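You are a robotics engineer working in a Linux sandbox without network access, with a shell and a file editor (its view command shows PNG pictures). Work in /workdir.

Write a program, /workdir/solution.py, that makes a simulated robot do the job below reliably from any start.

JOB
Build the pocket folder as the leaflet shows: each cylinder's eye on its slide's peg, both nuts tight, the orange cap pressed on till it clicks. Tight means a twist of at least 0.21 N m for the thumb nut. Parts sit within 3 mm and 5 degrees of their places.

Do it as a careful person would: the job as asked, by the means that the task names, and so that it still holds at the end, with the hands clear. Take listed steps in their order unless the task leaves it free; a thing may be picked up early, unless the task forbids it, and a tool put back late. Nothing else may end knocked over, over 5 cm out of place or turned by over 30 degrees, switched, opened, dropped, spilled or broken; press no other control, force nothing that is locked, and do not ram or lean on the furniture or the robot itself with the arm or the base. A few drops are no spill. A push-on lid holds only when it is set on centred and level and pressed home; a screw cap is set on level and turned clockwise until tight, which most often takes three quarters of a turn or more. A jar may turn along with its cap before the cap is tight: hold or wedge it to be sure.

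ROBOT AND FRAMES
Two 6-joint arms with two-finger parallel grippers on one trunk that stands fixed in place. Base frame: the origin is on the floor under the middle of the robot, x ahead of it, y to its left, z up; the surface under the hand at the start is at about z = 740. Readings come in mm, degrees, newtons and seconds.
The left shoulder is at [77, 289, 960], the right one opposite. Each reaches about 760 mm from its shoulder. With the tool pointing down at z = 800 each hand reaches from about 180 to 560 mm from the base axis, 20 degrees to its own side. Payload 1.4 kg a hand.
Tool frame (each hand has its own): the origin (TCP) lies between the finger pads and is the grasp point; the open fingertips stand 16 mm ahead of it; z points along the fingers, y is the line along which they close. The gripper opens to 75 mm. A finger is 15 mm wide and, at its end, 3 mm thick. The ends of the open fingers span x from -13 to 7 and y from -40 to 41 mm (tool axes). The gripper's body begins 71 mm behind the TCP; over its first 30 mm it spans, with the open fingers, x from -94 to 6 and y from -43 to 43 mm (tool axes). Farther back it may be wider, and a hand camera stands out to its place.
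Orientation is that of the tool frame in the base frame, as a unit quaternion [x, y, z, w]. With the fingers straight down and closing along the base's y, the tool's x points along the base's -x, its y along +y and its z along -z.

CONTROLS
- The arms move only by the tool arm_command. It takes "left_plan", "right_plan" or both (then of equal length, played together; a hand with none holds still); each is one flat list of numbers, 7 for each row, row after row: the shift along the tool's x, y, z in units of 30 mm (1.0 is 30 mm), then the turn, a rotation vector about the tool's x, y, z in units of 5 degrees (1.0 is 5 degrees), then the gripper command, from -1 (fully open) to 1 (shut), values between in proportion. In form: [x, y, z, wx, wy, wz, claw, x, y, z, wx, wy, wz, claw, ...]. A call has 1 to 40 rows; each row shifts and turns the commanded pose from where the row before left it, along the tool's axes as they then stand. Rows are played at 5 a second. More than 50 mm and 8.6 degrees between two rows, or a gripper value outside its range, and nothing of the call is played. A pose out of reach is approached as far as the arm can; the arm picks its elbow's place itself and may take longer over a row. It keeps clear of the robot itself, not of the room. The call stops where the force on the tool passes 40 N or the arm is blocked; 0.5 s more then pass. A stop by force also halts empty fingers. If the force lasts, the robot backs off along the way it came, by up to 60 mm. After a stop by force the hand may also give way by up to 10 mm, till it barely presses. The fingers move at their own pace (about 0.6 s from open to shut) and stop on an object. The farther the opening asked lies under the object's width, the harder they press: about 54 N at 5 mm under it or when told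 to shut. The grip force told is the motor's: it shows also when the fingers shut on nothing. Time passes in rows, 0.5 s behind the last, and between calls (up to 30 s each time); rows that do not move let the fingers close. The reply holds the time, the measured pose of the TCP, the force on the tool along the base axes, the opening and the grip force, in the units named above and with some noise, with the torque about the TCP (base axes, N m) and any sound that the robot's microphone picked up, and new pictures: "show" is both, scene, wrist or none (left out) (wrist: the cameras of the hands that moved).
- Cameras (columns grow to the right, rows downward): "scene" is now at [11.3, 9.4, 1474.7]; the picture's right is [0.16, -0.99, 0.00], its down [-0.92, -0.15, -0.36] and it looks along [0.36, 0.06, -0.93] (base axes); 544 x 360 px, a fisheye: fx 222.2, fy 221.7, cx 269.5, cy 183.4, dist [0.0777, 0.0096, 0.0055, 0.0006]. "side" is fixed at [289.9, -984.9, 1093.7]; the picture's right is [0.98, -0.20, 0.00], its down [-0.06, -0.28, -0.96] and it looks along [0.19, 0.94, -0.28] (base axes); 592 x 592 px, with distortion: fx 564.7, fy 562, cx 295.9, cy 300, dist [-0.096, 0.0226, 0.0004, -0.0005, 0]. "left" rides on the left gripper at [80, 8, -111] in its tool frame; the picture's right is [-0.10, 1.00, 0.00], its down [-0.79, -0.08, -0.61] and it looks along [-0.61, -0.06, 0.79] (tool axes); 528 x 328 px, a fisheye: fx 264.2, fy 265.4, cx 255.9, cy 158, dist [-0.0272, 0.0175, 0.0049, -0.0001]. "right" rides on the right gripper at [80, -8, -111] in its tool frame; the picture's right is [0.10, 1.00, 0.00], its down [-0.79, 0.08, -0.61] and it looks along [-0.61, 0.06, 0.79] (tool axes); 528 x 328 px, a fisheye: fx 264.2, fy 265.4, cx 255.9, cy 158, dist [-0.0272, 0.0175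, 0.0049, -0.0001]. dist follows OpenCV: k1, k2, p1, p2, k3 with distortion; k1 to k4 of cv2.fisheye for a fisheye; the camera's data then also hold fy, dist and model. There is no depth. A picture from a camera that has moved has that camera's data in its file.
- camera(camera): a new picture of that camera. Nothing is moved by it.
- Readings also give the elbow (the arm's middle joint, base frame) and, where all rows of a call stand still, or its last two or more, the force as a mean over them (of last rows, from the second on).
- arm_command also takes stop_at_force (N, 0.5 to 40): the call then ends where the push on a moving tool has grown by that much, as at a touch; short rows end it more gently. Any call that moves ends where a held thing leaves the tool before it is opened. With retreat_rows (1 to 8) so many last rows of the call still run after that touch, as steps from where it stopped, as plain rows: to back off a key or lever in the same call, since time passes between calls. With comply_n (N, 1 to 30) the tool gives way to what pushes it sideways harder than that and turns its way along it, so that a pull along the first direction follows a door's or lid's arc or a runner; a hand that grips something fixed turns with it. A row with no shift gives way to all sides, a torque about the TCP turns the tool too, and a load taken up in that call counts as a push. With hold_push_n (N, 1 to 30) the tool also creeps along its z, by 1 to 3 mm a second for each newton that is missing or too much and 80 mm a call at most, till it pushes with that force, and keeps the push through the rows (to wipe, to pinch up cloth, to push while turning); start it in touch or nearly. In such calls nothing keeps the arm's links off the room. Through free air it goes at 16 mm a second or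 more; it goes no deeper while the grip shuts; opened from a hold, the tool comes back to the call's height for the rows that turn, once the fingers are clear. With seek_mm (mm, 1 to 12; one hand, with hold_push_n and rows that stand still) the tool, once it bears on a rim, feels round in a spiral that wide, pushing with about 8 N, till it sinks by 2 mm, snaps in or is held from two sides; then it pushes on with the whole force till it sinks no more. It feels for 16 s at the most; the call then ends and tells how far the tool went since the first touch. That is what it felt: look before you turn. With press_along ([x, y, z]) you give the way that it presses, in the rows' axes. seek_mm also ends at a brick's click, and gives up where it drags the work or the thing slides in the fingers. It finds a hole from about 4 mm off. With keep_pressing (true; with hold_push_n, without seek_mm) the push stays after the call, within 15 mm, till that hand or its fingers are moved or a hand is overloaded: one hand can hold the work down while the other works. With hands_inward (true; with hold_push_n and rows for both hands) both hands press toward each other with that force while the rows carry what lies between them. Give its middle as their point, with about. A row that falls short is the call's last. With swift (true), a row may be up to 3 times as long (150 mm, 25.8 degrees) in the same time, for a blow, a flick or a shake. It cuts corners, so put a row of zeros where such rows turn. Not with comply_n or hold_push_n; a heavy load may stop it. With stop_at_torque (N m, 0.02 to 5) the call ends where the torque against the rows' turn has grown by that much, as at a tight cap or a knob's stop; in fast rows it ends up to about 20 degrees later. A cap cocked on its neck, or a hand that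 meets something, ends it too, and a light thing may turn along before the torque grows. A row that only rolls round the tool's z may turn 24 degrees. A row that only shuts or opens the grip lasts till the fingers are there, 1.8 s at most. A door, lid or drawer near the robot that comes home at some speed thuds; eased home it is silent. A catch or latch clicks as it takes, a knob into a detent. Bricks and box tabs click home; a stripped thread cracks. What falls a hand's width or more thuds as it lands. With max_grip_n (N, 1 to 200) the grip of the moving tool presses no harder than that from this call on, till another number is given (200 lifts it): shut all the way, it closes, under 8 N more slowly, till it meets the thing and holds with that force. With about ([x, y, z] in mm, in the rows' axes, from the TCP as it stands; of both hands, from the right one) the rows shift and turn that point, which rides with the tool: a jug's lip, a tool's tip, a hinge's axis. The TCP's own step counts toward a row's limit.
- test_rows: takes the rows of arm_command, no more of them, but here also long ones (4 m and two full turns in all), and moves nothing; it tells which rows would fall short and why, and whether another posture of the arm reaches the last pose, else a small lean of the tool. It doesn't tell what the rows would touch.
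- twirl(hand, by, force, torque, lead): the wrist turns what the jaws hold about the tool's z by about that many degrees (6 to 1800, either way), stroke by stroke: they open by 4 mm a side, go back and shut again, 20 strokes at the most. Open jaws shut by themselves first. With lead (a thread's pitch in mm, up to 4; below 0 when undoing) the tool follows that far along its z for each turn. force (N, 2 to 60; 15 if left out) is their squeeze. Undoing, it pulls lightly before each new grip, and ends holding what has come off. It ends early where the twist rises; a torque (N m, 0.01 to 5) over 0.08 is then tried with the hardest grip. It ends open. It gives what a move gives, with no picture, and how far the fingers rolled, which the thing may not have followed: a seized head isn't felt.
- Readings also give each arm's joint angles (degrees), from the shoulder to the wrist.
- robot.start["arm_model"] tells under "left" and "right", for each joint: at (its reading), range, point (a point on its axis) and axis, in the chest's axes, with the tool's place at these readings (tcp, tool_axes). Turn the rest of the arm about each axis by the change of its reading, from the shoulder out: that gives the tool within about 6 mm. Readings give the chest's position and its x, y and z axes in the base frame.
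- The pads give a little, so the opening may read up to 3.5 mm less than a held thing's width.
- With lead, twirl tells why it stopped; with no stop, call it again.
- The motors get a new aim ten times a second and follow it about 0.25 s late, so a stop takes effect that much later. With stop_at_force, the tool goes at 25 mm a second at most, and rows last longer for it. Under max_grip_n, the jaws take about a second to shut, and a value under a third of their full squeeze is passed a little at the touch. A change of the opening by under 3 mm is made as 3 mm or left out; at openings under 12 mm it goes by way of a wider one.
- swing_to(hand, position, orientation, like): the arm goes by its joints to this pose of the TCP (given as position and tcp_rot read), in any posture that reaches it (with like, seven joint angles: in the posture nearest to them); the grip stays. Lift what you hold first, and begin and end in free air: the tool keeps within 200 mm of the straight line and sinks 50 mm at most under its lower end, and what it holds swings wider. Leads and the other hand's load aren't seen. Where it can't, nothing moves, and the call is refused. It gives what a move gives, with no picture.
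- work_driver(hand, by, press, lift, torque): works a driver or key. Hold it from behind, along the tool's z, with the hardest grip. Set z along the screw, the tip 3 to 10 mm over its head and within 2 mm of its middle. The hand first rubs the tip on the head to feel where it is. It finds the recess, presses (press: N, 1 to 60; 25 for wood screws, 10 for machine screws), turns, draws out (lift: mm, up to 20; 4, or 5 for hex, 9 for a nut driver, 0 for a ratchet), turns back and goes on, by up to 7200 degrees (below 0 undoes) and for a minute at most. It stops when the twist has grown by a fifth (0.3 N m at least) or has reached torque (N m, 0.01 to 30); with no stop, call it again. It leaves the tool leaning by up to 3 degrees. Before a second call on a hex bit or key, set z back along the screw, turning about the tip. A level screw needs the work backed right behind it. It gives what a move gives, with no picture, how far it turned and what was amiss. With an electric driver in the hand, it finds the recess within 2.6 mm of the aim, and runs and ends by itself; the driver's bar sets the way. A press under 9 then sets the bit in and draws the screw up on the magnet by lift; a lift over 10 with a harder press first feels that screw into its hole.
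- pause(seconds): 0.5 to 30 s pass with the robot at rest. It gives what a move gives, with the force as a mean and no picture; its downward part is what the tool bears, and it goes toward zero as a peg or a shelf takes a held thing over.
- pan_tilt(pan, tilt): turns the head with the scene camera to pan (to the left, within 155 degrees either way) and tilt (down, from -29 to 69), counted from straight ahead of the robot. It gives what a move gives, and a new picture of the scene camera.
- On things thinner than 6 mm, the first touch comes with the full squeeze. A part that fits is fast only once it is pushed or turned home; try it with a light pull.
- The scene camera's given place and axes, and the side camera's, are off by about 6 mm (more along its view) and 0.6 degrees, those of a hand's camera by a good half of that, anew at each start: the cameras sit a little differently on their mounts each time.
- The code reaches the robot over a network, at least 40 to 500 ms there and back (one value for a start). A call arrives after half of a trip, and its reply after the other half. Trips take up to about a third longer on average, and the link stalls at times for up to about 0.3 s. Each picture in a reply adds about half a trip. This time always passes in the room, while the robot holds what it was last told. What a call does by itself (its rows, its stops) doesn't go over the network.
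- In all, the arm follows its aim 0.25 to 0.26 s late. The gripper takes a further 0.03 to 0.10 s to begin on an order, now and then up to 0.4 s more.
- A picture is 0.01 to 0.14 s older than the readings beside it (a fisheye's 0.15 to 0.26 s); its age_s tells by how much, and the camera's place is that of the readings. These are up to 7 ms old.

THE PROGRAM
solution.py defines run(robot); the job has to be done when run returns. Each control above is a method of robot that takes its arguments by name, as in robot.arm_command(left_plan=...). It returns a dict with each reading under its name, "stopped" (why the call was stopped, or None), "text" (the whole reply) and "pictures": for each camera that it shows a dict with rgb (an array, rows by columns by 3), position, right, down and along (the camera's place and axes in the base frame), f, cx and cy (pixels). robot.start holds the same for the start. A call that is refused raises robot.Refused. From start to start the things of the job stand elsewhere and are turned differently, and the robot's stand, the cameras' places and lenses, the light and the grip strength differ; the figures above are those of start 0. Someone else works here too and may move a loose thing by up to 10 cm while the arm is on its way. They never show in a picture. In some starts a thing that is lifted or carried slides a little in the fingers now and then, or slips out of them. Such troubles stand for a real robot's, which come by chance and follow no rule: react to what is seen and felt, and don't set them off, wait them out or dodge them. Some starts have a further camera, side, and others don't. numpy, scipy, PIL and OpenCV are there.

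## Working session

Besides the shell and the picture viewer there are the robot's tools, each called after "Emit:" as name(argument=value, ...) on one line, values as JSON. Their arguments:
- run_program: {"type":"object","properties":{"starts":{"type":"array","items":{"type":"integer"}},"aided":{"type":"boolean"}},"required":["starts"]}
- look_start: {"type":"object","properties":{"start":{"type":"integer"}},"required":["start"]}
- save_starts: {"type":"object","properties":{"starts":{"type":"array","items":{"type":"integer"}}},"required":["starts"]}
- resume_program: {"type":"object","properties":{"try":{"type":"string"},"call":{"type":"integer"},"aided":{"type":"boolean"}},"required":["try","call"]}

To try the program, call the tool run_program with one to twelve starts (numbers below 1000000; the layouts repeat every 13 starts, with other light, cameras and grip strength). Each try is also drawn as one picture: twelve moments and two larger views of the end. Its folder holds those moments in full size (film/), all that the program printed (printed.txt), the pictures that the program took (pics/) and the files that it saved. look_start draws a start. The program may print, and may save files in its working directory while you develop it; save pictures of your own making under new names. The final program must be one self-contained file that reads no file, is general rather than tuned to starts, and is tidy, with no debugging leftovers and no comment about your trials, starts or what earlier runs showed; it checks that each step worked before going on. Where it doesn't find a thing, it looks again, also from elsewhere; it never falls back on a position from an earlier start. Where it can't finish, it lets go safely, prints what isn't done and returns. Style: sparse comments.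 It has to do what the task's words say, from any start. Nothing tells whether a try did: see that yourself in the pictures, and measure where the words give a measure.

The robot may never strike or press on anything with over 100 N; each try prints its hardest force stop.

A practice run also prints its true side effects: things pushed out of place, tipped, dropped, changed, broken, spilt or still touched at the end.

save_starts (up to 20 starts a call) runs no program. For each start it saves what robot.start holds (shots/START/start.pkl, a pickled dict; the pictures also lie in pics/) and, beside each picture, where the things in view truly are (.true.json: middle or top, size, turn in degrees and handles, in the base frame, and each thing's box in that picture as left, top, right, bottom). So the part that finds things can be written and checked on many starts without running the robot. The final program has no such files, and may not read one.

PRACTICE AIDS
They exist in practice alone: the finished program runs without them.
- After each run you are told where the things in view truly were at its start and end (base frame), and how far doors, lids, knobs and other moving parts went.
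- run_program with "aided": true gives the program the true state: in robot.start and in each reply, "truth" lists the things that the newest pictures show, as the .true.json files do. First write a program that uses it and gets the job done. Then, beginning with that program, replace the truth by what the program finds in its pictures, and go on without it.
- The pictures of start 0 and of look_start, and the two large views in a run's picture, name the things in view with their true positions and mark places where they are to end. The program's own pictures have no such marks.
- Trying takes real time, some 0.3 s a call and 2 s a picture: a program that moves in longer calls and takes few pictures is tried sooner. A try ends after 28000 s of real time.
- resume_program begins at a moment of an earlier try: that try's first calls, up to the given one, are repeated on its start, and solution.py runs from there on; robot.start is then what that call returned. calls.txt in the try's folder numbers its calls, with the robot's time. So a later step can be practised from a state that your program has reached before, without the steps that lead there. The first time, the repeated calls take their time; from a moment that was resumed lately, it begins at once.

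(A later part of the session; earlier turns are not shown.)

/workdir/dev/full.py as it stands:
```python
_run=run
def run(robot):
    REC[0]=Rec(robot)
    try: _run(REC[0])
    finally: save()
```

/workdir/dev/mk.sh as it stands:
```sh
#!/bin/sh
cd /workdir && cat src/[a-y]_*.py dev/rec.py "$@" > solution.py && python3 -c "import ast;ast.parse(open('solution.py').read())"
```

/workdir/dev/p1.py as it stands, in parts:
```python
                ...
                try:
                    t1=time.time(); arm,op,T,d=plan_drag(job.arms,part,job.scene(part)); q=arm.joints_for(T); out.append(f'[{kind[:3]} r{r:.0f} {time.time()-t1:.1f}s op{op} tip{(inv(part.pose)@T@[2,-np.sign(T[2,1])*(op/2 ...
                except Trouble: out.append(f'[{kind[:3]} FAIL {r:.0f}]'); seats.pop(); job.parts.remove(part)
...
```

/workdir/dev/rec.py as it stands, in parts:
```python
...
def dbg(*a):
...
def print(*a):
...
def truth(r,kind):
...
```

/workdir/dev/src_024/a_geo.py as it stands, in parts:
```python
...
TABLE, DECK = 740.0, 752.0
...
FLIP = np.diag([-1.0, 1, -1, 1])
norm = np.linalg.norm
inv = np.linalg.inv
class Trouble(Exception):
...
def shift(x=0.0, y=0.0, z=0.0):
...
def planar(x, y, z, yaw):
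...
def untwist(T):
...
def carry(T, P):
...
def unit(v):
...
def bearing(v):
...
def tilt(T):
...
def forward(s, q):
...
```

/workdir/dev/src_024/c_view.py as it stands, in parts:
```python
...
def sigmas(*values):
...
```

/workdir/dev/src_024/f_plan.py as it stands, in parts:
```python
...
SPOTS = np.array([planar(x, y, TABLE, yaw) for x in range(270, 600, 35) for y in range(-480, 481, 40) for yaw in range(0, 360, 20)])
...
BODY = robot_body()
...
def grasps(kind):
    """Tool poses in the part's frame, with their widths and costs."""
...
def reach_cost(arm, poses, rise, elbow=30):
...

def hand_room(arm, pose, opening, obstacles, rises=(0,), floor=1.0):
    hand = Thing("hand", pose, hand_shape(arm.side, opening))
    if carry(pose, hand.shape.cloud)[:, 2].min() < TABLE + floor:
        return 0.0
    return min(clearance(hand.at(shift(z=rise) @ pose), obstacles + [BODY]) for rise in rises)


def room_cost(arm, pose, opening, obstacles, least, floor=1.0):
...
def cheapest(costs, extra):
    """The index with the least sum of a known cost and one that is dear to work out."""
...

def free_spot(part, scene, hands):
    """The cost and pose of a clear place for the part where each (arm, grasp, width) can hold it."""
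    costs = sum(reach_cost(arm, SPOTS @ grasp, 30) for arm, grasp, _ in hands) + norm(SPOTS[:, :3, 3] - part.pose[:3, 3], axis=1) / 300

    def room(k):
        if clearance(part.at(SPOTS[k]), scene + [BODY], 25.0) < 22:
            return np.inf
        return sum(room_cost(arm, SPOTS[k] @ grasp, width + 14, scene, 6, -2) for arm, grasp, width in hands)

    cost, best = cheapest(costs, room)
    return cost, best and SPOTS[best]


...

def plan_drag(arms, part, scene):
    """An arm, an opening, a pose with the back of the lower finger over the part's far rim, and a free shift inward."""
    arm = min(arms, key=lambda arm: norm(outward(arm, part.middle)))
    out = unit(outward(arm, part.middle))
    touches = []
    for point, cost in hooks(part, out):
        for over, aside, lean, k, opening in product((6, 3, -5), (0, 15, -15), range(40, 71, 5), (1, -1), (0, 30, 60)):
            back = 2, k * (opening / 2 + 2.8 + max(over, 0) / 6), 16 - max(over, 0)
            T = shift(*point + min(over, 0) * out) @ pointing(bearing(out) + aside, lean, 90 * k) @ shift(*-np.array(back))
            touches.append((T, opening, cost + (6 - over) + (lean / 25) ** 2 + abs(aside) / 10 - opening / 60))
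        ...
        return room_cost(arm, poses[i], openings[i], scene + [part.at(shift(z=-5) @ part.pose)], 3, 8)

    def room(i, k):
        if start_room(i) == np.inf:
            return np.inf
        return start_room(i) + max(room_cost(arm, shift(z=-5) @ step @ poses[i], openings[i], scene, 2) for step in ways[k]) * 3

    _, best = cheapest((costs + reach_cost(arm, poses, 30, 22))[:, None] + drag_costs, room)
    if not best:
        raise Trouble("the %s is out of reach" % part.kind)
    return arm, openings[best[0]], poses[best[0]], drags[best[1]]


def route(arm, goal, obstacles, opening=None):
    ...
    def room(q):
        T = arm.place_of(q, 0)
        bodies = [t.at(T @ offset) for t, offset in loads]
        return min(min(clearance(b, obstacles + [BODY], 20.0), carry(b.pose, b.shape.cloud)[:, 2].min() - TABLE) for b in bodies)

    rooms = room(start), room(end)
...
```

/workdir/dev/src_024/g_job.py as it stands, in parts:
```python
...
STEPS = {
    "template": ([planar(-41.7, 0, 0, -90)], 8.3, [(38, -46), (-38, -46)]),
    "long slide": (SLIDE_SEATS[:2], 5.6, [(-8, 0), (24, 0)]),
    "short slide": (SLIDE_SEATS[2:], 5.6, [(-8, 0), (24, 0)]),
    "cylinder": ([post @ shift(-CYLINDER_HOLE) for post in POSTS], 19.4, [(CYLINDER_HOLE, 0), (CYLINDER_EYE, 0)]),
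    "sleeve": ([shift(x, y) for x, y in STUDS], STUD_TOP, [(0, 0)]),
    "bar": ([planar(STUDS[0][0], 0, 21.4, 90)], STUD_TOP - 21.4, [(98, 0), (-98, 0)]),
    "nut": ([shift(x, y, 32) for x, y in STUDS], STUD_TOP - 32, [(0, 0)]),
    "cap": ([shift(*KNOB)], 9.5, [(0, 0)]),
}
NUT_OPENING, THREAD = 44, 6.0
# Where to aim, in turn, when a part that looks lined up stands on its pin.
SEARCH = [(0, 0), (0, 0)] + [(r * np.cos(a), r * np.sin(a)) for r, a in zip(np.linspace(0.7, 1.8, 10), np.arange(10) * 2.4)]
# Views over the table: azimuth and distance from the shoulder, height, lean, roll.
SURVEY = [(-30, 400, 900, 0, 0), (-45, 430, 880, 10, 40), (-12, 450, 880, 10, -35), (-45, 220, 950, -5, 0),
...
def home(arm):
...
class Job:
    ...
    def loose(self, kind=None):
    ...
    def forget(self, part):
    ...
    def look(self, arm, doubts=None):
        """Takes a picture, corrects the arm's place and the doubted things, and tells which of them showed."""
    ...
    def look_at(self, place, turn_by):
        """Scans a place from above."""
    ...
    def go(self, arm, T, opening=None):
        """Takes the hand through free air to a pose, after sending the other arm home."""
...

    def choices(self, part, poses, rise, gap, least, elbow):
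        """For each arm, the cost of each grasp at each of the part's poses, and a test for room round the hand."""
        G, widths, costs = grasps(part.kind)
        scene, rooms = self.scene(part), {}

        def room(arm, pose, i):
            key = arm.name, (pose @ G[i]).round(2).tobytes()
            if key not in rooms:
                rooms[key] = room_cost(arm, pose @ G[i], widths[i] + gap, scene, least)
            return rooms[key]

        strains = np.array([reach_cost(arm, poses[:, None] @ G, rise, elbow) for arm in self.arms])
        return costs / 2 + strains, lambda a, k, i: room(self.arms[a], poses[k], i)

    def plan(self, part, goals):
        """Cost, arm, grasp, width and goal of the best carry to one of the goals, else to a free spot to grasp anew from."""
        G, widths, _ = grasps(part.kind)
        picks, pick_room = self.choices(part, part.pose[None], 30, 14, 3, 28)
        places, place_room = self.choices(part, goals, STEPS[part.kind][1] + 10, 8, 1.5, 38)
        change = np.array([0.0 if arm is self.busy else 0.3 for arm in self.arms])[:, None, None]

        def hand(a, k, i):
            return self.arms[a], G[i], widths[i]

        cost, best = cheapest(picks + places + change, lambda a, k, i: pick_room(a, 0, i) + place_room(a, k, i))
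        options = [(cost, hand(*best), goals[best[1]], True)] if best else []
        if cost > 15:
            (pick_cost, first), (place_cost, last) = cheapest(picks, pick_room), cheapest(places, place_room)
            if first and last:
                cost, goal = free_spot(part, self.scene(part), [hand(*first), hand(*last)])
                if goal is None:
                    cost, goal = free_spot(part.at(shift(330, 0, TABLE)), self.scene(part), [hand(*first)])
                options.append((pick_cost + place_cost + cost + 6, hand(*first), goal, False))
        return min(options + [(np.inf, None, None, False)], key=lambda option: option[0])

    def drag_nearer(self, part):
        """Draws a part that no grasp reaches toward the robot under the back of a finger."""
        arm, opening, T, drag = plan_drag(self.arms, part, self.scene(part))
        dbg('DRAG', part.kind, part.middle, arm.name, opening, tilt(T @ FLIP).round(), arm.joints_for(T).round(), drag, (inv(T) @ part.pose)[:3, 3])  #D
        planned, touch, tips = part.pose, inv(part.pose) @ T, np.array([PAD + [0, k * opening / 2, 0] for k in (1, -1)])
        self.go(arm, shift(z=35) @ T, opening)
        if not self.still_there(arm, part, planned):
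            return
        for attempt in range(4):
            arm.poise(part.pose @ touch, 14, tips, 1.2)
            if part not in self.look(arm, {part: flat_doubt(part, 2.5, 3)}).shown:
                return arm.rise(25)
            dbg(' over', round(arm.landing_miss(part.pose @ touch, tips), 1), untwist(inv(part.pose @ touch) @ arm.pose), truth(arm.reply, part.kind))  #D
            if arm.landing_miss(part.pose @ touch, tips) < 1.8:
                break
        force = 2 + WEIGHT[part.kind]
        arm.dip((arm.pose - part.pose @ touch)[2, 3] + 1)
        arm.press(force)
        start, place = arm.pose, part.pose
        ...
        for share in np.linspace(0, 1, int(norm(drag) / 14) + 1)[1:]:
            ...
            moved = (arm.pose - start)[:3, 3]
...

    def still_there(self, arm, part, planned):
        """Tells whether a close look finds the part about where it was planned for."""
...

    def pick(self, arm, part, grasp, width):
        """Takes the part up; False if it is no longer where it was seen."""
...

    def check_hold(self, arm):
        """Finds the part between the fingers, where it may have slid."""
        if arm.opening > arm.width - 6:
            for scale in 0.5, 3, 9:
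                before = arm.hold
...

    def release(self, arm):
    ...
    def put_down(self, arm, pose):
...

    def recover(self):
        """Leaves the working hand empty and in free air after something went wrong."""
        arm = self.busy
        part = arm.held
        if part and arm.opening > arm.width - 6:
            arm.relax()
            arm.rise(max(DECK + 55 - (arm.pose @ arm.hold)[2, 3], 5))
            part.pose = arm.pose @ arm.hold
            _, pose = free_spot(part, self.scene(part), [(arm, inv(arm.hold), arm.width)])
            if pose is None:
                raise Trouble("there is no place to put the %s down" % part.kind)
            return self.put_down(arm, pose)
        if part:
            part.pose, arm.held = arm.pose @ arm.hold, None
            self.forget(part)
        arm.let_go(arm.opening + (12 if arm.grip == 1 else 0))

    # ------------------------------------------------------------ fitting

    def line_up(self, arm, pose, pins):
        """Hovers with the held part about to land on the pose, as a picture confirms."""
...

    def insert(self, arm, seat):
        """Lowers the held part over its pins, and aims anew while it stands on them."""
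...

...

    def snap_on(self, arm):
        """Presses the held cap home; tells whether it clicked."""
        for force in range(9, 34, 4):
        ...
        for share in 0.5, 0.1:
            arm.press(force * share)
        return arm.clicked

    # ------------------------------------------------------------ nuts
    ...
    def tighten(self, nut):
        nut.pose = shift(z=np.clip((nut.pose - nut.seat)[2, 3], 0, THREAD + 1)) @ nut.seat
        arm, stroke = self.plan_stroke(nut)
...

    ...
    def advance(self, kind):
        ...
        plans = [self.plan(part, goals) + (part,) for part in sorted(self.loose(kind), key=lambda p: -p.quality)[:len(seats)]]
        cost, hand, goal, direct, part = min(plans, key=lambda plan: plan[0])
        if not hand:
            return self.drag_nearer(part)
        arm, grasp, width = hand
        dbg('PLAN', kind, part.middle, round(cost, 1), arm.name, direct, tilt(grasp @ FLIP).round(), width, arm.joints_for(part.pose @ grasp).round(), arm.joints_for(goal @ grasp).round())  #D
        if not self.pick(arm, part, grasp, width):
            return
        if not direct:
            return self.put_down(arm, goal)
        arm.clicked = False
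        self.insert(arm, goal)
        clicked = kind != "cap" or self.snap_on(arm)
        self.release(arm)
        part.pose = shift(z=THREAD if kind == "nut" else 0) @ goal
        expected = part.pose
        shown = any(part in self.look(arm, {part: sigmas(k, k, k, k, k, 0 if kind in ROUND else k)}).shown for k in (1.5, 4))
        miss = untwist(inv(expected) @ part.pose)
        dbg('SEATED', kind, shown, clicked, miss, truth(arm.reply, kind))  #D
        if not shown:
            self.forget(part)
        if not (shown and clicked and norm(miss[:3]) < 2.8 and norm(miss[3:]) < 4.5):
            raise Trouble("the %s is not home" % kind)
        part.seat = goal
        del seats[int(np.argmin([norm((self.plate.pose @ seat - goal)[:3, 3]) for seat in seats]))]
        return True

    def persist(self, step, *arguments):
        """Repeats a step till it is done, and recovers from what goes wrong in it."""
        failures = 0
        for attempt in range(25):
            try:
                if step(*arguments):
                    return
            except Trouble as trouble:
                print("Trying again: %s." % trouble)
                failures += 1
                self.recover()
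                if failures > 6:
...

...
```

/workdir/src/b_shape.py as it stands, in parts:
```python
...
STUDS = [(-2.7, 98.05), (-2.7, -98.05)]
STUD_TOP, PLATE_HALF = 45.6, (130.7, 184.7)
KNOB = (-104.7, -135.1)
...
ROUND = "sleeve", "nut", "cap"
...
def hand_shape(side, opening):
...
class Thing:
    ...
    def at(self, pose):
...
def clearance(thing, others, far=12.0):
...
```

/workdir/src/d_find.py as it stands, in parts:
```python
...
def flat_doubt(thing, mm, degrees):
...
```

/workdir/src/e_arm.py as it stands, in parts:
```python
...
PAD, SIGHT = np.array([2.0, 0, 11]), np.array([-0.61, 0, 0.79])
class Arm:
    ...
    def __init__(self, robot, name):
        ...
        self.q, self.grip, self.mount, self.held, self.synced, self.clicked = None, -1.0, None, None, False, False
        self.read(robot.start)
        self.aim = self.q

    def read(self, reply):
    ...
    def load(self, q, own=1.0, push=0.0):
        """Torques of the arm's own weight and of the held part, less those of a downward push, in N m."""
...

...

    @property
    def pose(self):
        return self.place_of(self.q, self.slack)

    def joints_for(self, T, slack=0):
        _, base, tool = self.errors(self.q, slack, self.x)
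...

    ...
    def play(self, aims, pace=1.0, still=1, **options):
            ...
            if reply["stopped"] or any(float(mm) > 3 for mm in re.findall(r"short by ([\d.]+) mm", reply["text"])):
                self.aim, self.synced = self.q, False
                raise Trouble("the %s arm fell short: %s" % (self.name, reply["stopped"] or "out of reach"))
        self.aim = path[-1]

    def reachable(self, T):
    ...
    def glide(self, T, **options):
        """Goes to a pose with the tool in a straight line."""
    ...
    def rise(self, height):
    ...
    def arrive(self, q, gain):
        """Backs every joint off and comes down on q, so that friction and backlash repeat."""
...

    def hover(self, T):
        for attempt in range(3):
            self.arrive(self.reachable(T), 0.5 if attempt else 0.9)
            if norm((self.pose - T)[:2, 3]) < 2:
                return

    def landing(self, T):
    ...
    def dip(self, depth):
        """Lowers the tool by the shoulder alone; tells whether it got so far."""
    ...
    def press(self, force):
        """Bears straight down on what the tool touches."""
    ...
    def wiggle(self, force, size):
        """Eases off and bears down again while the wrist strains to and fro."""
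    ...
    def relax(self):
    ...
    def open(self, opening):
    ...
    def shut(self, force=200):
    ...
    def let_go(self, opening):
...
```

```bash
cd /workdir && grep -h '!!' runs/024_start[23]/dbg.txt | cut -c1-330 | head -12; python3 - <<'E'
import pickle
L,V,T=pickle.load(open('/workdir/runs/024_start2/log.pkl','rb'))
for n,k,r in L:
    if 'short by' in r.get('text',''):
        print([l for l in r['text'].split('\n') if 'short by' in l]); break
E
```

```text
  !! 36 arm_command None ["right hand out of reach, approached as far as the arm can: row 4 (row 4: the arm would meet the robot's body; short by 5"]
  !! 49 arm_command stopped in row 7 (right hand): the held thing left the tool; the commanded pose is now the measured one []
  !! 119 arm_command None ["right hand out of reach, approached as far as the arm can: row 3 (row 3: the arm would meet the robot's body; short by 5"]
  !! 127 arm_command None ["right hand out of reach, approached as far as the arm can: row 3 (row 3: the arm would meet the robot's body; short by 4"]
  !! 135 arm_command None ["right hand out of reach, approached as far as the arm can: row 3 (row 3: the arm would meet the robot's body; short by 4"]
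  !! 144 arm_command None ["right hand out of reach, approached as far as the arm can: row 3 (row 3: the arm would meet the robot's body; short by 5"]
  !! 72 arm_command None ["left hand out of reach, approached as far as the arm can: row 4 (row 4: the arm would meet the robot's body; short by 4."]
  !! 229 arm_command stopped in row 9 (left hand): the held thing left the tool; the commanded pose is now the measured one []
["right hand out of reach, approached as far as the arm can: row 4 (row 4: the arm would meet the robot's body; short by 5.0 mm and 1.0 degrees)"]
```

```bash
cd /workdir && python3 - <<'E'
import re
def sub(f,a,b,n=1):
    s=open(f).read(); assert s.count(a)>=1,(f,a); open(f,'w').write(s.replace(a,b,n))
e,p,g='src/e_arm.py','src/f_plan.py','src/g_job.py'
# arm
sub(e,'''        self.read(robot.start)
''','''        self.shyness = 14.0
        self.read(robot.start)
''')
sub(e,'''                self.aim, self.synced = self.q, False
''','''                self.aim, self.synced = self.q, False
                self.shyness += 5 * ("robot's body" in reply["text"])
''')
sub(e,'''    def hover(self, T):
        for attempt in range(3):
            self.arrive(self.reachable(T), 0.5 if attempt else 0.9)
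            if norm((self.pose - T)[:2, 3]) < 2:
                return
''','''    def hover(self, T, tolerance=2.0):
        for attempt in range(int(6 / tolerance)):
            self.arrive(self.reachable(T), 0.5 if attempt else 0.9)
            if norm((self.pose - T)[:2, 3]) < tolerance:
                return
''')
sub(e,'''    def joints_for(self, T, slack=0):''','''    @property
    def gripping(self):
        return bool(self.held) and self.opening > self.width - 6

    def joints_for(self, T, slack=0):''')
# planning
sub(p,'''def hand_room(arm, pose, opening, obstacles, rises=(0,), floor=1.0):
    hand = Thing("hand", pose, hand_shape(arm.side, opening))
    if carry(pose, hand.shape.cloud)[:, 2].min() < TABLE + floor:
        return 0.0
    return min(clearance(hand.at(shift(z=rise) @ pose), obstacles + [BODY]) for rise in rises)
''','''def body_room(arm, hand, q, far):
    """The robot stops short of its own body, going by the commanded pose."""
    return clearance(hand.at(forward(arm.side, q)), [BODY], far + arm.shyness) - arm.shyness


def hand_room(arm, pose, opening, obstacles, rises=(0,), floor=1.0):
    hand = Thing("hand", pose, hand_shape(arm.side, opening))
    if carry(pose, hand.shape.cloud)[:, 2].min() < TABLE + floor:
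        return 0.0
    room = min(clearance(hand.at(shift(z=rise) @ pose), obstacles + [BODY]) for rise in rises)
    return min(room, body_room(arm, hand, arm.joints_for(pose), 12.0)) if pose[0, 3] < 380 else room
''')
sub(p,'''        return min(min(clearance(b, obstacles + [BODY], 20.0), carry(b.pose, b.shape.cloud)[:, 2].min() - TABLE) for b in bodies)
''','''        rooms = [min(clearance(b, obstacles + [BODY], 20.0), carry(b.pose, b.shape.cloud)[:, 2].min() - TABLE) for b in bodies]
        return min(rooms + [body_room(arm, hand, q, 12.0) + 8])
''')
sub(p,'''def free_spot(part, scene, hands):
    """The cost and pose of a clear place for the part where each (arm, grasp, width) can hold it."""
    costs = sum(reach_cost(arm, SPOTS @ grasp, 30) for arm, grasp, _ in hands) + norm(SPOTS[:, :3, 3] - part.pose[:3, 3], axis=1) / 300
''','''def free_spot(part, scene, hands, away=0):
    """The cost and pose of a clear place for the part where each (arm, grasp, width) can hold it."""
    distances = norm(SPOTS[:, :3, 3] - part.pose[:3, 3], axis=1)
    costs = sum(reach_cost(arm, SPOTS @ grasp, 30) for arm, grasp, _ in hands) + np.where(distances < away, np.inf, distances / 300)
''')
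sub(p,'''def plan_drag(arms, part, scene):
    """An arm, an opening, a pose with the back of the lower finger over the part's far rim, and a free shift inward."""''','''def plan_drag(arms, part, scene):
    """An arm, an opening, a pose with the back of the lower finger over the part's far rim, and a free shift inward; or None."""''')
sub(p,'''    if not best:
        raise Trouble("the %s is out of reach" % part.kind)
    return arm, openings[best[0]], poses[best[0]], drags[best[1]]
''','''    return best and (arm, openings[best[0]], poses[best[0]], drags[best[1]])
''')
# job
sub(g,'''    "bar": ([planar(STUDS[0][0], 0, 21.4, 90)], STUD_TOP - 21.4, [(98, 0), (-98, 0)]),
    "nut": ([shift(x, y, 32) for x, y in STUDS], STUD_TOP - 32, [(0, 0)]),
    "cap": ([shift(*KNOB)], 9.5, [(0, 0)]),
}
NUT_OPENING, THREAD = 44, 6.0
# Where to aim, in turn, when a part that looks lined up stands on its pin.
SEARCH = [(0, 0), (0, 0)] + [(r * np.cos(a), r * np.sin(a)) for r, a in zip(np.linspace(0.7, 1.8, 10), np.arange(10) * 2.4)]
''','''    "bar": ([planar(STUDS[0][0], 0, 21.55, 90)], STUD_TOP - 21.55, [(98, 0), (-98, 0)]),
    "nut": ([shift(x, y, 32) for x, y in STUDS], STUD_TOP - 32, [(0, 0)]),
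    "cap": ([shift(*KNOB)], 9.4, [(0, 0)]),
}
# How high over its seat a part stops until it is turned or pressed home.
REST = {"nut": 6.0, "cap": 1.5}
NUT_OPENING = 44
# Where to aim, in turn, when a part that looks lined up stands on its pin: along the line of sight, and across it.
SEARCH = [0, 0, 0] + [r * (1.3 * np.cos(a) + 0.8j * np.sin(a)) for r, a in zip(np.linspace(0.7, 1.8, 9), np.arange(9) * 2.4)]
''')
sub(g,'''        picks, pick_room = self.choices(part, part.pose[None], 30, 14, 3, 28)
        places, place_room = self.choices(part, goals, STEPS[part.kind][1] + 10, 8, 1.5, 38)
        change =''','''        picks, pick_room = self.choices(part, part.pose[None], 30, (14, 9), 3, 28)
        places, place_room = self.choices(part, goals, STEPS[part.kind][1] + 10, (8,), 1.5, 38)
        leans = tilt(G @ FLIP)
        places += np.where(leans > (26 if part.kind in ROUND else 36 if "slide" in part.kind else 60), np.inf, (leans / 30) ** 4 / 2)
        change =''')
sub(g,'''    def choices(self, part, poses, rise, gap, least, elbow):''','''    def choices(self, part, poses, rise, gaps, least, elbow):''')
sub(g,'''                rooms[key] = room_cost(arm, pose @ G[i], widths[i] + gap, scene, least)
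''','''                rooms[key] = room_cost(arm, pose @ G[i], widths[i] + gaps[0], scene, least)
                if rooms[key] == np.inf and gaps[1:]:
                    rooms[key] = room_cost(arm, pose @ G[i], widths[i] + gaps[1], scene, 1.2) + 8
''')
sub(g,'''    def drag_nearer(self, part):
        """Draws a part that no grasp reaches toward the robot under the back of a finger."""
        arm, opening, T, drag = plan_drag(self.arms, part, self.scene(part))
''','''    def clear_way(self, blocked):
        """Puts aside the loose part that lies nearest to a part which cannot be got at."""
        for part in sorted(self.loose(), key=lambda p: norm(p.middle - blocked.middle)):
            if part is not blocked and clearance(part, [blocked], 90.0) < 90:
                G, widths, _ = grasps(part.kind)
                _, best = cheapest(*self.choices(part, part.pose[None], 30, (14, 9), 3, 28))
                hand = best and (self.arms[best[0]], G[best[2]], widths[best[2]])
                goal = hand and free_spot(part, self.scene(part), [hand], 160)[1]
                if goal is not None:
                    dbg('CLEAR', part.kind, part.middle, goal[:3, 3])  #D
                    return self.pick(part, *hand) and self.put_down(hand[0], goal)
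        self.look_at(blocked.middle, np.random.uniform(-40, 40))
        raise Trouble("the %s is out of reach" % blocked.kind)

    def drag_nearer(self, part, arm, opening, T, drag):
        """Draws a part that no grasp reaches toward the robot under the back of a finger."""
''')
s=open(g).read()
a=s.index('    def pick(self'); b=s.index('    def check_hold')
s=s[:a]+'''    def pick(self, part, arm, grasp, width):
        """Takes the part up; False if it is no longer where it was seen."""
        scene = self.scene(part)
        gap = next((gap for gap, room in ((26, 6), (20, 6), (14, 2.5)) if hand_room(arm, part.pose @ grasp, width + gap, scene, (0, 15)) > room), 9)
        self.go(arm, shift(z=45) @ part.pose @ grasp, width + gap)
        if not self.still_there(arm, part, part.pose) or hand_room(arm, part.pose @ grasp, width + gap, self.scene(part), (0, 15)) < 0.6:
            return False
        for attempt in range(4):
            arm.hover(shift(z=22) @ part.pose @ grasp, min(gap / 9, 2))
            arm.glide(shift(z=1) @ part.pose @ grasp)
            if part not in self.look(arm, {part: flat_doubt(part, 2.5, 3)}).shown:
                arm.rise(45)
                return False
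            miss = untwist(inv(part.pose @ grasp) @ arm.pose)
            height = (arm.pose - part.pose @ grasp)[2, 3]
            dbg(' down', miss, height)  #D
            if np.abs(miss[:2]).max() < 3.5 + attempt and height > -2 - attempt:
                if height > 1.5:
                    arm.dip(height - 0.5)
                break
            arm.rise(25)
        arm.shut()
        part.pose = shift(*arm.pose[:3, 1] * (inv(arm.pose) @ part.pose @ grasp)[1, 3] * [-1, -1, 0]) @ part.pose
        self.look(arm, {part: flat_doubt(part, 2, 2)})
        dbg(' shut', arm.opening, untwist(inv(part.pose @ grasp) @ arm.pose))  #D
        if abs(arm.opening - width + 1.5) > 3.5:
            arm.let_go(width + gap)
            return False
        arm.held, arm.hold, arm.grasp, arm.width = part, inv(arm.pose) @ part.pose, grasp, width
        self.lift(arm)
        return True

    def lift(self, arm):
        """Raises the held part, after drawing it out from under the robot's body if it lies there."""
        part = arm.held
        under = 176 - carry(part.pose, part.shape.cloud)[:, 0].min()
        if under > 0:
            scene = self.scene(part)
            arm.rise(10)
            poses = [shift(under + 8, y) @ arm.pose for y in (0, 15, -15, 30, -30)]
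            arm.glide(max(poses, key=lambda T: min(clearance(part.at(T @ arm.hold), scene), hand_room(arm, T, arm.opening, scene))))
        arm.rise(30)

'''+s[b:]
s=s.replace('''        if arm.opening > arm.width - 6:
            for scale''','''        if arm.gripping:
            for scale''')
a=s.index('    def recover(self'); b=s.index('    # ------------------------------------------------------------ fitting')
s=s[:a]+'''    def recover(self):
        """Leaves the working hand empty and in free air after something went wrong."""
        arm = self.busy
        part = arm.held
        if arm.gripping:
            arm.relax()
            arm.rise(max(DECK + 55 - (arm.pose @ arm.hold)[2, 3], 5))
            part.pose = arm.pose @ arm.hold
            for hold in arm.hold, inv(arm.grasp):
                _, pose = free_spot(part, self.scene(part), [(arm, inv(hold), arm.width)])
                if pose is not None:
                    arm.hold = hold
                    return self.put_down(arm, pose)
        if part:
            part.pose, arm.held = arm.pose @ arm.hold, None
            self.forget(part)
        arm.let_go(arm.opening + (12 if arm.grip == 1 else 0))

'''+s[b:]
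a=s.index('    def insert(self'); b=s.index('    def snap_on')
s=s[:a]+'''    def sound(self, arm, seat, entry):
        """Settles how far from the camera a round part is, as it bears either on top of its pin or round it."""
        eye, place = carry(inv(seat), np.array([(arm.pose @ arm.mount)[:3, 3], arm.held.pose[:3, 3]]))
        ray = unit(place - eye)
        to_axis, to_top = -(place[:2] @ ray[:2]) / (ray[:2] @ ray[:2]), (entry - place[2]) / ray[2]
        depth = to_axis if place[2] + to_axis * ray[2] < entry - 5 and place[2] < entry - 2.5 else to_top
        dbg(' sound', place, round(to_axis, 1), round(to_top, 1), 'in' if depth == to_axis else 'top')  #D
        if abs(depth) < 7:
            arm.hold = inv(arm.pose) @ shift(*seat[:3, :3] @ ray * depth) @ arm.held.pose

    def insert(self, arm, seat):
        """Lowers the held part over its pins, and aims anew while it stands on them."""
        part = arm.held
        _, entry, pins = STEPS[part.kind]
        pins = np.c_[pins, np.zeros(len(pins))]
        rest, sliding = REST.get(part.kind, 0), "slide" in part.kind
        mouth = seat @ (shift(-0.8, 0, 4.2) if sliding else shift(z=entry))

        def misses():
            return carry(arm.pose @ arm.hold, pins) - carry(seat, pins)

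        def height():
            return misses()[:, 2].mean()

        def sink():
            last = np.inf
            while rest + 1 < height() < last - 3:
                last = height()
                dbg(' sink', untwist(inv(seat) @ arm.pose @ arm.hold))  #D
                arm.glide(shift(z=max(last - 12, rest - 2)) @ seat @ inv(arm.hold))

        self.go(arm, shift(z=entry + 28) @ seat @ inv(arm.hold))
        arm.arrive(arm.reachable(shift(z=entry + 16) @ seat @ inv(arm.hold)), 0.9)
        self.check_hold(arm)
        offsets = list(SEARCH)
        for attempt in range(len(SEARCH)):
            if hand_room(arm, seat @ inv(arm.hold), arm.width + 4, self.scene(part)) < 0.1:
                raise Trouble("the %s sits badly in the fingers" % part.kind)
            offset = offsets[0] * np.exp(1j * np.radians(bearing(arm.pose[:3, :3] @ SIGHT)))
            self.line_up(arm, shift(offset.real, offset.imag) @ mouth, pins)
            if arm.dip(height() - max(entry - 6, rest - 1)):
                sink()
            for shake in 3, 4, 5, None:
                arm.press(5)
                self.check_hold(arm)
                dbg(' touch', np.round(offsets[0], 1), untwist(inv(seat) @ part.pose), arm.reply[arm.name + '_contact_force'])  #D
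                if part.kind in ROUND:
                    self.sound(arm, seat, entry)
                top, off = misses()[:, 2].max(), norm(misses()[:, :2], axis=1).max()
                if sliding or not shake or top > entry - 3 or off > 2 or top < rest + 2.5:
                    break
                arm.wiggle(3, shake)
                sink()
            if top > rest + 3.2 or off > 3:
                del offsets[0]
            elif not sliding or abs(misses().mean(0) @ seat[:3, 0] + 0.3) < 1.2 + 0.15 * attempt:
                return
            arm.relax()
            arm.rise(entry + 8 - height())
        raise Trouble("the %s would not go on" % part.kind)

'''+s[b:]
s=s.replace('''        """Presses the held cap home; tells whether it clicked."""''','''        """Presses the held cap home."""''').replace('''            arm.press(force * share)
        return arm.clicked
''','''            arm.press(force * share)
''').replace('THREAD + 1','REST["nut"] + 1')
a=s.index('        cost, hand, goal, direct, part = min(plans'); b=s.index('    def persist')
s=s[:a]+'''        cost, hand, goal, direct, part = min(plans, key=lambda plan: plan[0])
        if not hand:
            drag = plan_drag(self.arms, part, self.scene(part))
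            return self.drag_nearer(part, *drag) if drag else self.clear_way(part)
        arm, grasp, width = hand
        dbg('PLAN', kind, part.middle, round(cost, 1), arm.name, direct, tilt(grasp @ FLIP).round(), width, arm.joints_for(part.pose @ grasp).round(), arm.joints_for(goal @ grasp).round())  #D
        if not self.pick(part, *hand):
            return
        if not direct:
            return self.put_down(arm, goal)
        arm.clicked = False
        try:
            self.insert(arm, goal)
            if kind == "cap":
                self.snap_on(arm)
        except Trouble:
            if arm.gripping or norm((arm.pose @ arm.hold - goal)[:2, 3]) > 8:
                raise
        self.release(arm)
        self.confirm(arm, part, goal)
        del seats[int(np.argmin([norm((self.plate.pose @ seat - goal)[:3, 3]) for seat in seats]))]
        return True

    def confirm(self, arm, part, seat):
        """Checks by a picture that the part was left on its seat."""
        expected = part.pose = shift(z=REST["nut"] if part.kind == "nut" else 0) @ seat
        doubts = [sigmas(0.4, 0.4, 2, 0.5, 0.5, 0)] if part.kind in ROUND else [sigmas(k, k, k, k, k, k) for k in (1.2, 4)]
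        shown = any(part in self.look(arm, {part: doubt}).shown for doubt in doubts)
        miss = untwist(inv(expected) @ part.pose)
        dbg('SEATED', part.kind, shown, arm.clicked or part.kind != 'cap', miss, truth(arm.reply, part.kind))  #D
        if not shown:
            self.forget(part)
        if not shown or norm(miss[:3]) > 2.9 or norm(miss[3:]) > 4.5 or part.kind == "cap" and not arm.clicked:
            raise Trouble("the %s is not home" % part.kind)
        part.seat = seat

'''+s[b:]
open(g,'w').write(s)
E
sed -i 's/arm,op,T,d=plan_drag(job.arms,part,job.scene(part));/arm,op,T,d=plan_drag(job.arms,part,job.scene(part)) or (_ for _ in ()).throw(Trouble());/' dev/p1.py
cd dev && (python3 p1.py 0 1 2 3 4 5 6 > /tmp/a.txt & python3 p1.py 7 8 9 10 11 12 > /tmp/b.txt; wait; cat /tmp/a.txt /tmp/b.txt)
```

```text
0 54s teml25:2 lonl35:8 lon*l55:10 lonl10:1 shor35:8 sho*l30:12 shol35:5 cyll0:1 cylr5:1 cylr45:8 cyl*r30:17 cylr50:10 sler15:2 sle*r40:11 slel25:2 barr40:6 nutr20:2 nut*r0:9 nutl25:2 capr0:1
1 99s teml0:1 lonl10:3 lon*l55:15 lonl5:1 shol10:1 shol15:3 cyll0:1 cylr5:1 cyl*l5:8 cyll25:2 cyl*r15:10 cyll30:3 slel15:1 slel20:2 barr40:7 nut*r50:11 nutl0:1 nut*r55:15 nutl10:2 capl5:1
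2 36s temr40:6 lonl15:2 lon*l0:8 lonr0:1 sho*l15:9 shor15:2 shol35:10 cylr10:2 cylr20:2 cyl*r10:9 cylr25:3 cyl*r55:16 cylr30:4 sler15:2 sler20:2 barr10:2 nutr0:1 nutr25:5 capr20:2
3 47s teml25:3 lonl20:3 lon*l50:15 lonr15:2 shol35:7 sho*l0:10 shor35:4 cylr0:1 cylr45:7 cylXr45:14 cyl*r20:15 cylr50:9 sler20:2 [sle r718 0.7s op60 tip[-12.   9.  20.] lean65 q3=49 q6=-96 d60] sle*r50:11 slel25:2 barr15:6 nutr20:2 nut*r0:9 nutl25:2 cap*r45:9 capr0:1
4 49s teml10:2 lonl10:1 lon*l40:11 lonr20:2 shol30:3 sho*l55:17 shol30:4 cyll0:1 cylr10:2 cyl*l0:11 cyll40:5 cyl*r40:14 cyll45:7 sler25:5 sle*r5:9 slel10:2 bar*r0:10 barl15:3 nutr25:4 [nut r735 0.5s op30 tip[17. 10. 14.] lean70 q3=39 q6=-95 d60] nut*r55:11 nutl10:2 capr25:7
5 65s tem*l5:8 teml10:1 lonl5:1 [lon r718 2.6s op60 tip[16. 15. 12.] lean70 q3=42 q6=88 d40] [lon r678 1.1s op60 tip[16. 15. 12.] lean65 q3=63 q6=88 d20] lon*l55:16 lonl20:2 shol30:3 sho*l30:12 shol30:4 cylr10:2 cyll40:6 cyl*r50:11 cyll0:1 [cyl r742 0.6s op30 tip[14. -7. 33.] lean70 q3=39 q6=95 d60] [cyl FAIL 682] slel5:1 sle*r50:11 sler25:3 bar*r0:10 barl15:3 nutl5:1 nutr25:3 cap*r45:9 capr0:1
6 68s teml25:2 lonl10:1 [lon r728 0.5s op30 tip[25.  5. 23.] lean70 q3=42 q6=95 d60] lon*l55:11 lonr5:1 sho*l25:11 shor30:3 sho*l35:11 shol35:5 cylr0:1 cyl*r15:8 cyll0:1 cylXr45:13 cyl*r15:14 cylr45:7 sler10:1 sle*r40:11 slel20:2 barr35:5 nutr10:1 nut*r0:9 nutl25:2 capr15:2
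7 30s tem*l30:10 teml20:2 lonl10:1 lonl35:3 shol35:4 shor35:8 cyll0:1 cylr5:2 cylXr50:16 cyl*r55:17 cyll50:9 sler25:2 MISSING barr45:8 nutr25:2 nut*r55:19 nutl20:2 capr20:3
8 51s teml15:2 lonl30:3 lon*l25:10 lonr0:1 sho*l0:9 shor30:3 sho*l0:9 shol30:3 cylr0:1 cyll15:6 cyl*r0:11 cylr40:5 cyl*r55:16 cyll40:6 sler0:1 sle*r5:9 slel5:2 barr15:4 nutr0:1 nut*r30:10 nutl5:1 capr0:1
9 88s tem*l0:10 temr10:3 lonl0:1 lon*l50:13 lonr5:1 shol30:3 sho*l30:10 shor20:2 cylr0:1 cyll0:1 cyl*r10:10 cylr35:4 cyl*Xr35:15 cylr40:5 sler0:1 slel5:2 barr30:5 nutr0:1 nut*r40:11 nutl5:1 cap*r50:10 capr0:1
10 47s teml20:3 lonl10:1 lon*l55:10 lonr10:3 shol35:4 sho*l5:11 shor35:4 cylr0:1 cyll10:2 cyl*r0:14 cylr50:9 cyl*r35:17 cylr50:10 sler20:2 slel20:2 barr40:6 nutr20:2 [nut r729 1.8s op60 tip[-16.  10.  14.] lean70 q3=42 q6=95 d60] nut*r55:11 nutl20:2 [cap r719 0.9s op0 tip[ 7. 14. 20.] lean65 q3=48 q6=88 d60] cap*r50:10 capr0:1
11 36s temr10:2 lonl15:2 lon*l20:9 lonr0:1 sho*l35:10 shor30:3 [sho r718 0.7s op0 tip[-22.  -8.  12.] lean65 q3=44 q6=88 d60] sho*l50:13 shor30:5 cylr0:1 cyll5:1 cylr35:5 cylr40:5 sler5:1 slel25:3 barr15:3 nutr5:1 nut*r35:11 nutl25:2 capr15:2
12 59s tem*l0:8 temr20:2 lon*l20:9 lonl10:1 lon*l55:15 lonr15:2 shol35:5 sho*l35:21 shor35:4 cylr0:1 cyll5:1 cyl*r0:14 cylr50:9 cyl*r25:16 cylr50:10 sler25:2 [sle r727 0.7s op0 tip[ -8. -13.  20.] lean65 q3=42 q6=88 d60] sle*r50:11 slel25:2 barr40:7 nutr20:2 nut*r0:9 nutl25:2 capr10:2
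```

```bash
cd /workdir && dev/mk.sh dev/full.py && rm -rf dev/src_025 && cp -r src dev/src_025
```

```text
(no output)
```

Emit:
run_program(starts=[2,3,4,6], aided=true)

```text
start 2: the program ran to its end; ended at 1927 s after 928 calls; force stops 0; side effects: none; picture: runs/025_start2/film.png
truly, at the start (base frame, mm): pocket template middle [216.0, 6.0, 750.0], turned 59.0 degrees; long folding slide middle [477.0, 301.0, 752.0], turned 141.0 degrees; air cylinder middle [478.0, -493.0, 757.0], turned -18.0 degrees; long folding slide middle [446.0, 140.0, 752.0], turned 110.0 degrees; air cylinder middle [481.0, -587.0, 757.0], turned 46.0 degrees; short folding slide middle [642.0, 362.0, 752.0], turned 45.0 degrees; air cylinder middle [263.0, -162.0, 757.0], turned -173.0 degrees; short folding slide middle [555.0, 164.0, 752.0], turned -125.0 degrees; air cylinder middle [714.0, -439.0, 757.0], turned -150.0 degrees; bridge bar middle [243.0, -518.0, 745.0], turned 23.0 degrees; spacer sleeve middle [450.0, -655.0, 751.0], turned 147.0 degrees; spacer sleeve middle [559.0, -452.0, 751.0], turned 146.0 degrees; thumb nut middle [643.0, -339.0, 747.0], turned 120.0 degrees; thumb nut middle [376.0, -367.0, 747.0], turned 46.0 degrees; size coding cap middle [585.0, -363.0, 752.0], turned 19.0 degrees
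truly, at the end (base frame, mm): pocket template middle [456.0, -120.0, 762.0], turned -90.0 degrees; long folding slide middle [441.0, -210.0, 764.0], turned -90.0 degrees; air cylinder middle [441.0, 17.0, 769.0], turned 90.0 degrees; long folding slide middle [441.0, -29.0, 764.0], turned 90.0 degrees; air cylinder middle [577.0, -183.0, 769.0], turned -25.0 degrees; short folding slide middle [536.0, -76.0, 764.0], turned 26.0 degrees; air cylinder middle [441.0, -258.0, 769.0], turned -90.0 degrees; short folding slide middle [534.0, -163.0, 764.0], turned -26.0 degrees; air cylinder middle [579.0, -56.0, 769.0], turned 25.0 degrees; bridge bar middle [495.0, -119.0, 778.0], turned -90.0 degrees; spacer sleeve middle [495.0, -21.0, 763.0], turned -74.0 degrees; spacer sleeve middle [495.0, -218.0, 763.0], turned 166.0 degrees; thumb nut middle [495.0, -22.0, 791.0], turned 145.0 degrees; thumb nut middle [495.0, -218.0, 791.0], turned 104.0 degrees; size coding cap middle [393.0, -255.0, 764.0], turned 39.0 degrees; folded jeans middle [532.0, 834.0, 846.0], turned 84.0 degrees
Trying again: no free way for the right arm.
Nut tight at about 0.38 N m.
Trying again: the right arm fell short: out of reach.
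Nut tight at about 0.38 N m.
The pocket folder is built.

start 3: the program ran to its end; ended at 213 s after 125 calls; force stops 0; side effects: none; picture: runs/025_start3/film.png
truly, at the start (base frame, mm): pocket template middle [531.0, 275.0, 750.0], turned -81.0 degrees; long folding slide middle [264.0, 186.0, 752.0], turned -46.0 degrees; air cylinder middle [365.0, -267.0, 757.0], turned 80.0 degrees; long folding slide middle [727.0, 434.0, 752.0], turned 6.0 degrees; air cylinder middle [582.0, -339.0, 757.0], turned 137.0 degrees; short folding slide middle [315.0, 376.0, 752.0], turned -87.0 degrees; air cylinder middle [342.0, 40.0, 757.0], turned -162.0 degrees; short folding slide middle [545.0, 404.0, 752.0], turned 55.0 degrees; air cylinder middle [659.0, -263.0, 757.0], turned -91.0 degrees; bridge bar middle [302.0, -454.0, 745.0], turned 16.0 degrees; spacer sleeve middle [773.0, -383.0, 751.0], turned -142.0 degrees; spacer sleeve middle [586.0, -250.0, 751.0], turned 44.0 degrees; thumb nut middle [463.0, -278.0, 747.0], turned -44.0 degrees; thumb nut middle [467.0, -392.0, 747.0], turned 59.0 degrees; size coding cap middle [685.0, -419.0, 752.0], turned 159.0 degrees
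truly, at the end (base frame, mm): pocket template middle [515.0, -24.0, 768.0], turned -90.0 degrees; long folding slide middle [264.0, 186.0, 752.0], turned -46.0 degrees; air cylinder middle [365.0, -267.0, 757.0], turned 80.0 degrees; long folding slide middle [727.0, 434.0, 752.0], turned 6.0 degrees; air cylinder middle [582.0, -339.0, 757.0], turned 137.0 degrees; short folding slide middle [315.0, 376.0, 752.0], turned -87.0 degrees; air cylinder middle [342.0, 40.0, 757.0], turned -162.0 degrees; short folding slide middle [545.0, 404.0, 752.0], turned 55.0 degrees; air cylinder middle [659.0, -263.0, 757.0], turned -91.0 degrees; bridge bar middle [302.0, -454.0, 745.0], turned 16.0 degrees; spacer sleeve middle [773.0, -383.0, 751.0], turned -142.0 degrees; spacer sleeve middle [586.0, -250.0, 751.0], turned 44.0 degrees; thumb nut middle [463.0, -278.0, 747.0], turned -44.0 degrees; thumb nut middle [467.0, -392.0, 747.0], turned 59.0 degrees; size coding cap middle [685.0, -419.0, 752.0], turned 159.0 degrees
Trying again: the left arm fell short: stopped in row 9 (left hand): the held thing left the tool; the commanded pose is now the measured one.
Stopped: a step made no headway. Not done: 1 x template, 2 x long slide, 2 x short slide, 4 x cylinder, 2 x sleeve, 1 x bar, 2 x nut, 1 x cap, tightening the nuts.

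start 4: the program ran to its end; ended at 1918 s after 866 calls; force stops 0; side effects: none; picture: runs/025_start4/film.png
truly, at the start (base frame, mm): pocket template middle [493.0, 367.0, 750.0], turned -90.0 degrees; long folding slide middle [452.0, 602.0, 752.0], turned 161.0 degrees; air cylinder middle [362.0, -139.0, 757.0], turned 52.0 degrees; long folding slide middle [664.0, 424.0, 752.0], turned -177.0 degrees; air cylinder middle [384.0, 71.0, 757.0], turned -171.0 degrees; short folding slide middle [740.0, 293.0, 752.0], turned 60.0 degrees; air cylinder middle [406.0, 200.0, 757.0], turned 179.0 degrees; short folding slide middle [374.0, 481.0, 752.0], turned -150.0 degrees; air cylinder middle [684.0, -269.0, 757.0], turned -178.0 degrees; bridge bar middle [362.0, -288.0, 745.0], turned -5.0 degrees; spacer sleeve middle [531.0, -291.0, 751.0], turned 2.0 degrees; spacer sleeve middle [541.0, -149.0, 751.0], turned -118.0 degrees; thumb nut middle [795.0, -280.0, 747.0], turned -27.0 degrees; thumb nut middle [501.0, -203.0, 747.0], turned 37.0 degrees; size coding cap middle [620.0, -127.0, 752.0], turned -80.0 degrees
truly, at the end (base frame, mm): pocket template middle [506.0, 80.0, 762.0], turned -90.0 degrees; long folding slide middle [491.0, 170.0, 764.0], turned 90.0 degrees; air cylinder middle [491.0, -58.0, 769.0], turned -90.0 degrees; long folding slide middle [491.0, -11.0, 764.0], turned -90.0 degrees; air cylinder middle [491.0, 217.0, 769.0], turned 90.0 degrees; short folding slide middle [586.0, 37.0, 764.0], turned -25.0 degrees; air cylinder middle [628.0, 144.0, 769.0], turned 25.0 degrees; short folding slide middle [585.0, 123.0, 764.0], turned 25.0 degrees; air cylinder middle [629.0, 16.0, 769.0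], turned -26.0 degrees; bridge bar middle [545.0, 80.0, 778.0], turned -90.0 degrees; spacer sleeve middle [545.0, -18.0, 763.0], turned 81.0 degrees; spacer sleeve middle [545.0, 178.0, 763.0], turned 63.0 degrees; thumb nut middle [545.0, 178.0, 791.0], turned 115.0 degrees; thumb nut middle [545.0, -18.0, 791.0], turned 125.0 degrees; size coding cap middle [443.0, -55.0, 764.0], turned 120.0 degrees
Nut tight at about 0.40 N m.
Nut tight at about 0.38 N m.
The pocket folder is built.

start 6: the program ran to its end; ended at 1702 s after 941 calls; force stops 2, the hardest at 61 N; side effects: none; picture: runs/025_start6/film.png
truly, at the start (base frame, mm): pocket template middle [458.0, 260.0, 750.0], turned -172.0 degrees; long folding slide middle [395.0, 400.0, 752.0], turned 80.0 degrees; air cylinder middle [459.0, -307.0, 757.0], turned -85.0 degrees; long folding slide middle [787.0, 330.0, 752.0], turned -18.0 degrees; air cylinder middle [564.0, -221.0, 757.0], turned -164.0 degrees; short folding slide middle [608.0, 356.0, 752.0], turned -154.0 degrees; air cylinder middle [276.0, -225.0, 757.0], turned 131.0 degrees; short folding slide middle [637.0, 251.0, 752.0], turned 148.0 degrees; air cylinder middle [705.0, -319.0, 757.0], turned -98.0 degrees; bridge bar middle [463.0, -491.0, 745.0], turned 98.0 degrees; spacer sleeve middle [534.0, -313.0, 751.0], turned -167.0 degrees; spacer sleeve middle [670.0, -248.0, 751.0], turned 93.0 degrees; thumb nut middle [323.0, -49.0, 747.0], turned 69.0 degrees; thumb nut middle [349.0, -326.0, 747.0], turned -49.0 degrees; size coding cap middle [573.0, -401.0, 752.0], turned -102.0 degrees
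truly, at the end (base frame, mm): pocket template middle [506.0, -20.0, 762.0], turned -90.0 degrees; long folding slide middle [491.0, 70.0, 764.0], turned 90.0 degrees; air cylinder middle [491.0, -158.0, 769.0], turned -90.0 degrees; long folding slide middle [491.0, -111.0, 764.0], turned -90.0 degrees; air cylinder middle [628.0, 44.0, 769.0], turned 25.0 degrees; short folding slide middle [585.0, -64.0, 764.0], turned -26.0 degrees; air cylinder middle [491.0, 118.0, 769.0], turned 91.0 degrees; short folding slide middle [585.0, 24.0, 764.0], turned 26.0 degrees; air cylinder middle [627.0, -84.0, 769.0], turned -24.0 degrees; bridge bar middle [544.0, -20.0, 778.0], turned -90.0 degrees; spacer sleeve middle [545.0, -118.0, 763.0], turned 5.0 degrees; spacer sleeve middle [545.0, 78.0, 763.0], turned 134.0 degrees; thumb nut middle [545.0, -118.0, 795.0], turned 94.0 degrees; thumb nut middle [545.0, 78.0, 797.0], turned 106.0 degrees; size coding cap middle [573.0, -401.0, 752.0], turned -102.0 degrees
Trying again: the right arm fell short: stopped in row 9 (right hand): the held thing left the tool; the commanded pose is now the measured one.
Trying again: the right arm fell short: stopped in row 8 (right hand): the held thing left the tool; the commanded pose is now the measured one.
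Trying again: the short slide would not go on.
Trying again: the fingers would not settle round a nut.
Trying again: the fingers would not settle round a nut.
Trying again: the right arm fell short: stopped in row 5 (right hand): the force on the tool passed its limit at 43 N (the readings are from after the stop); the commanded pose is now the measured one.
Stopped: the right arm fell short: stopped in row 6 (right hand): the force on the tool passed its limit at 61 N (the readings are from after the stop); the commanded pose is now the measured one. Not done: 1 x cap, tightening the nuts.
```

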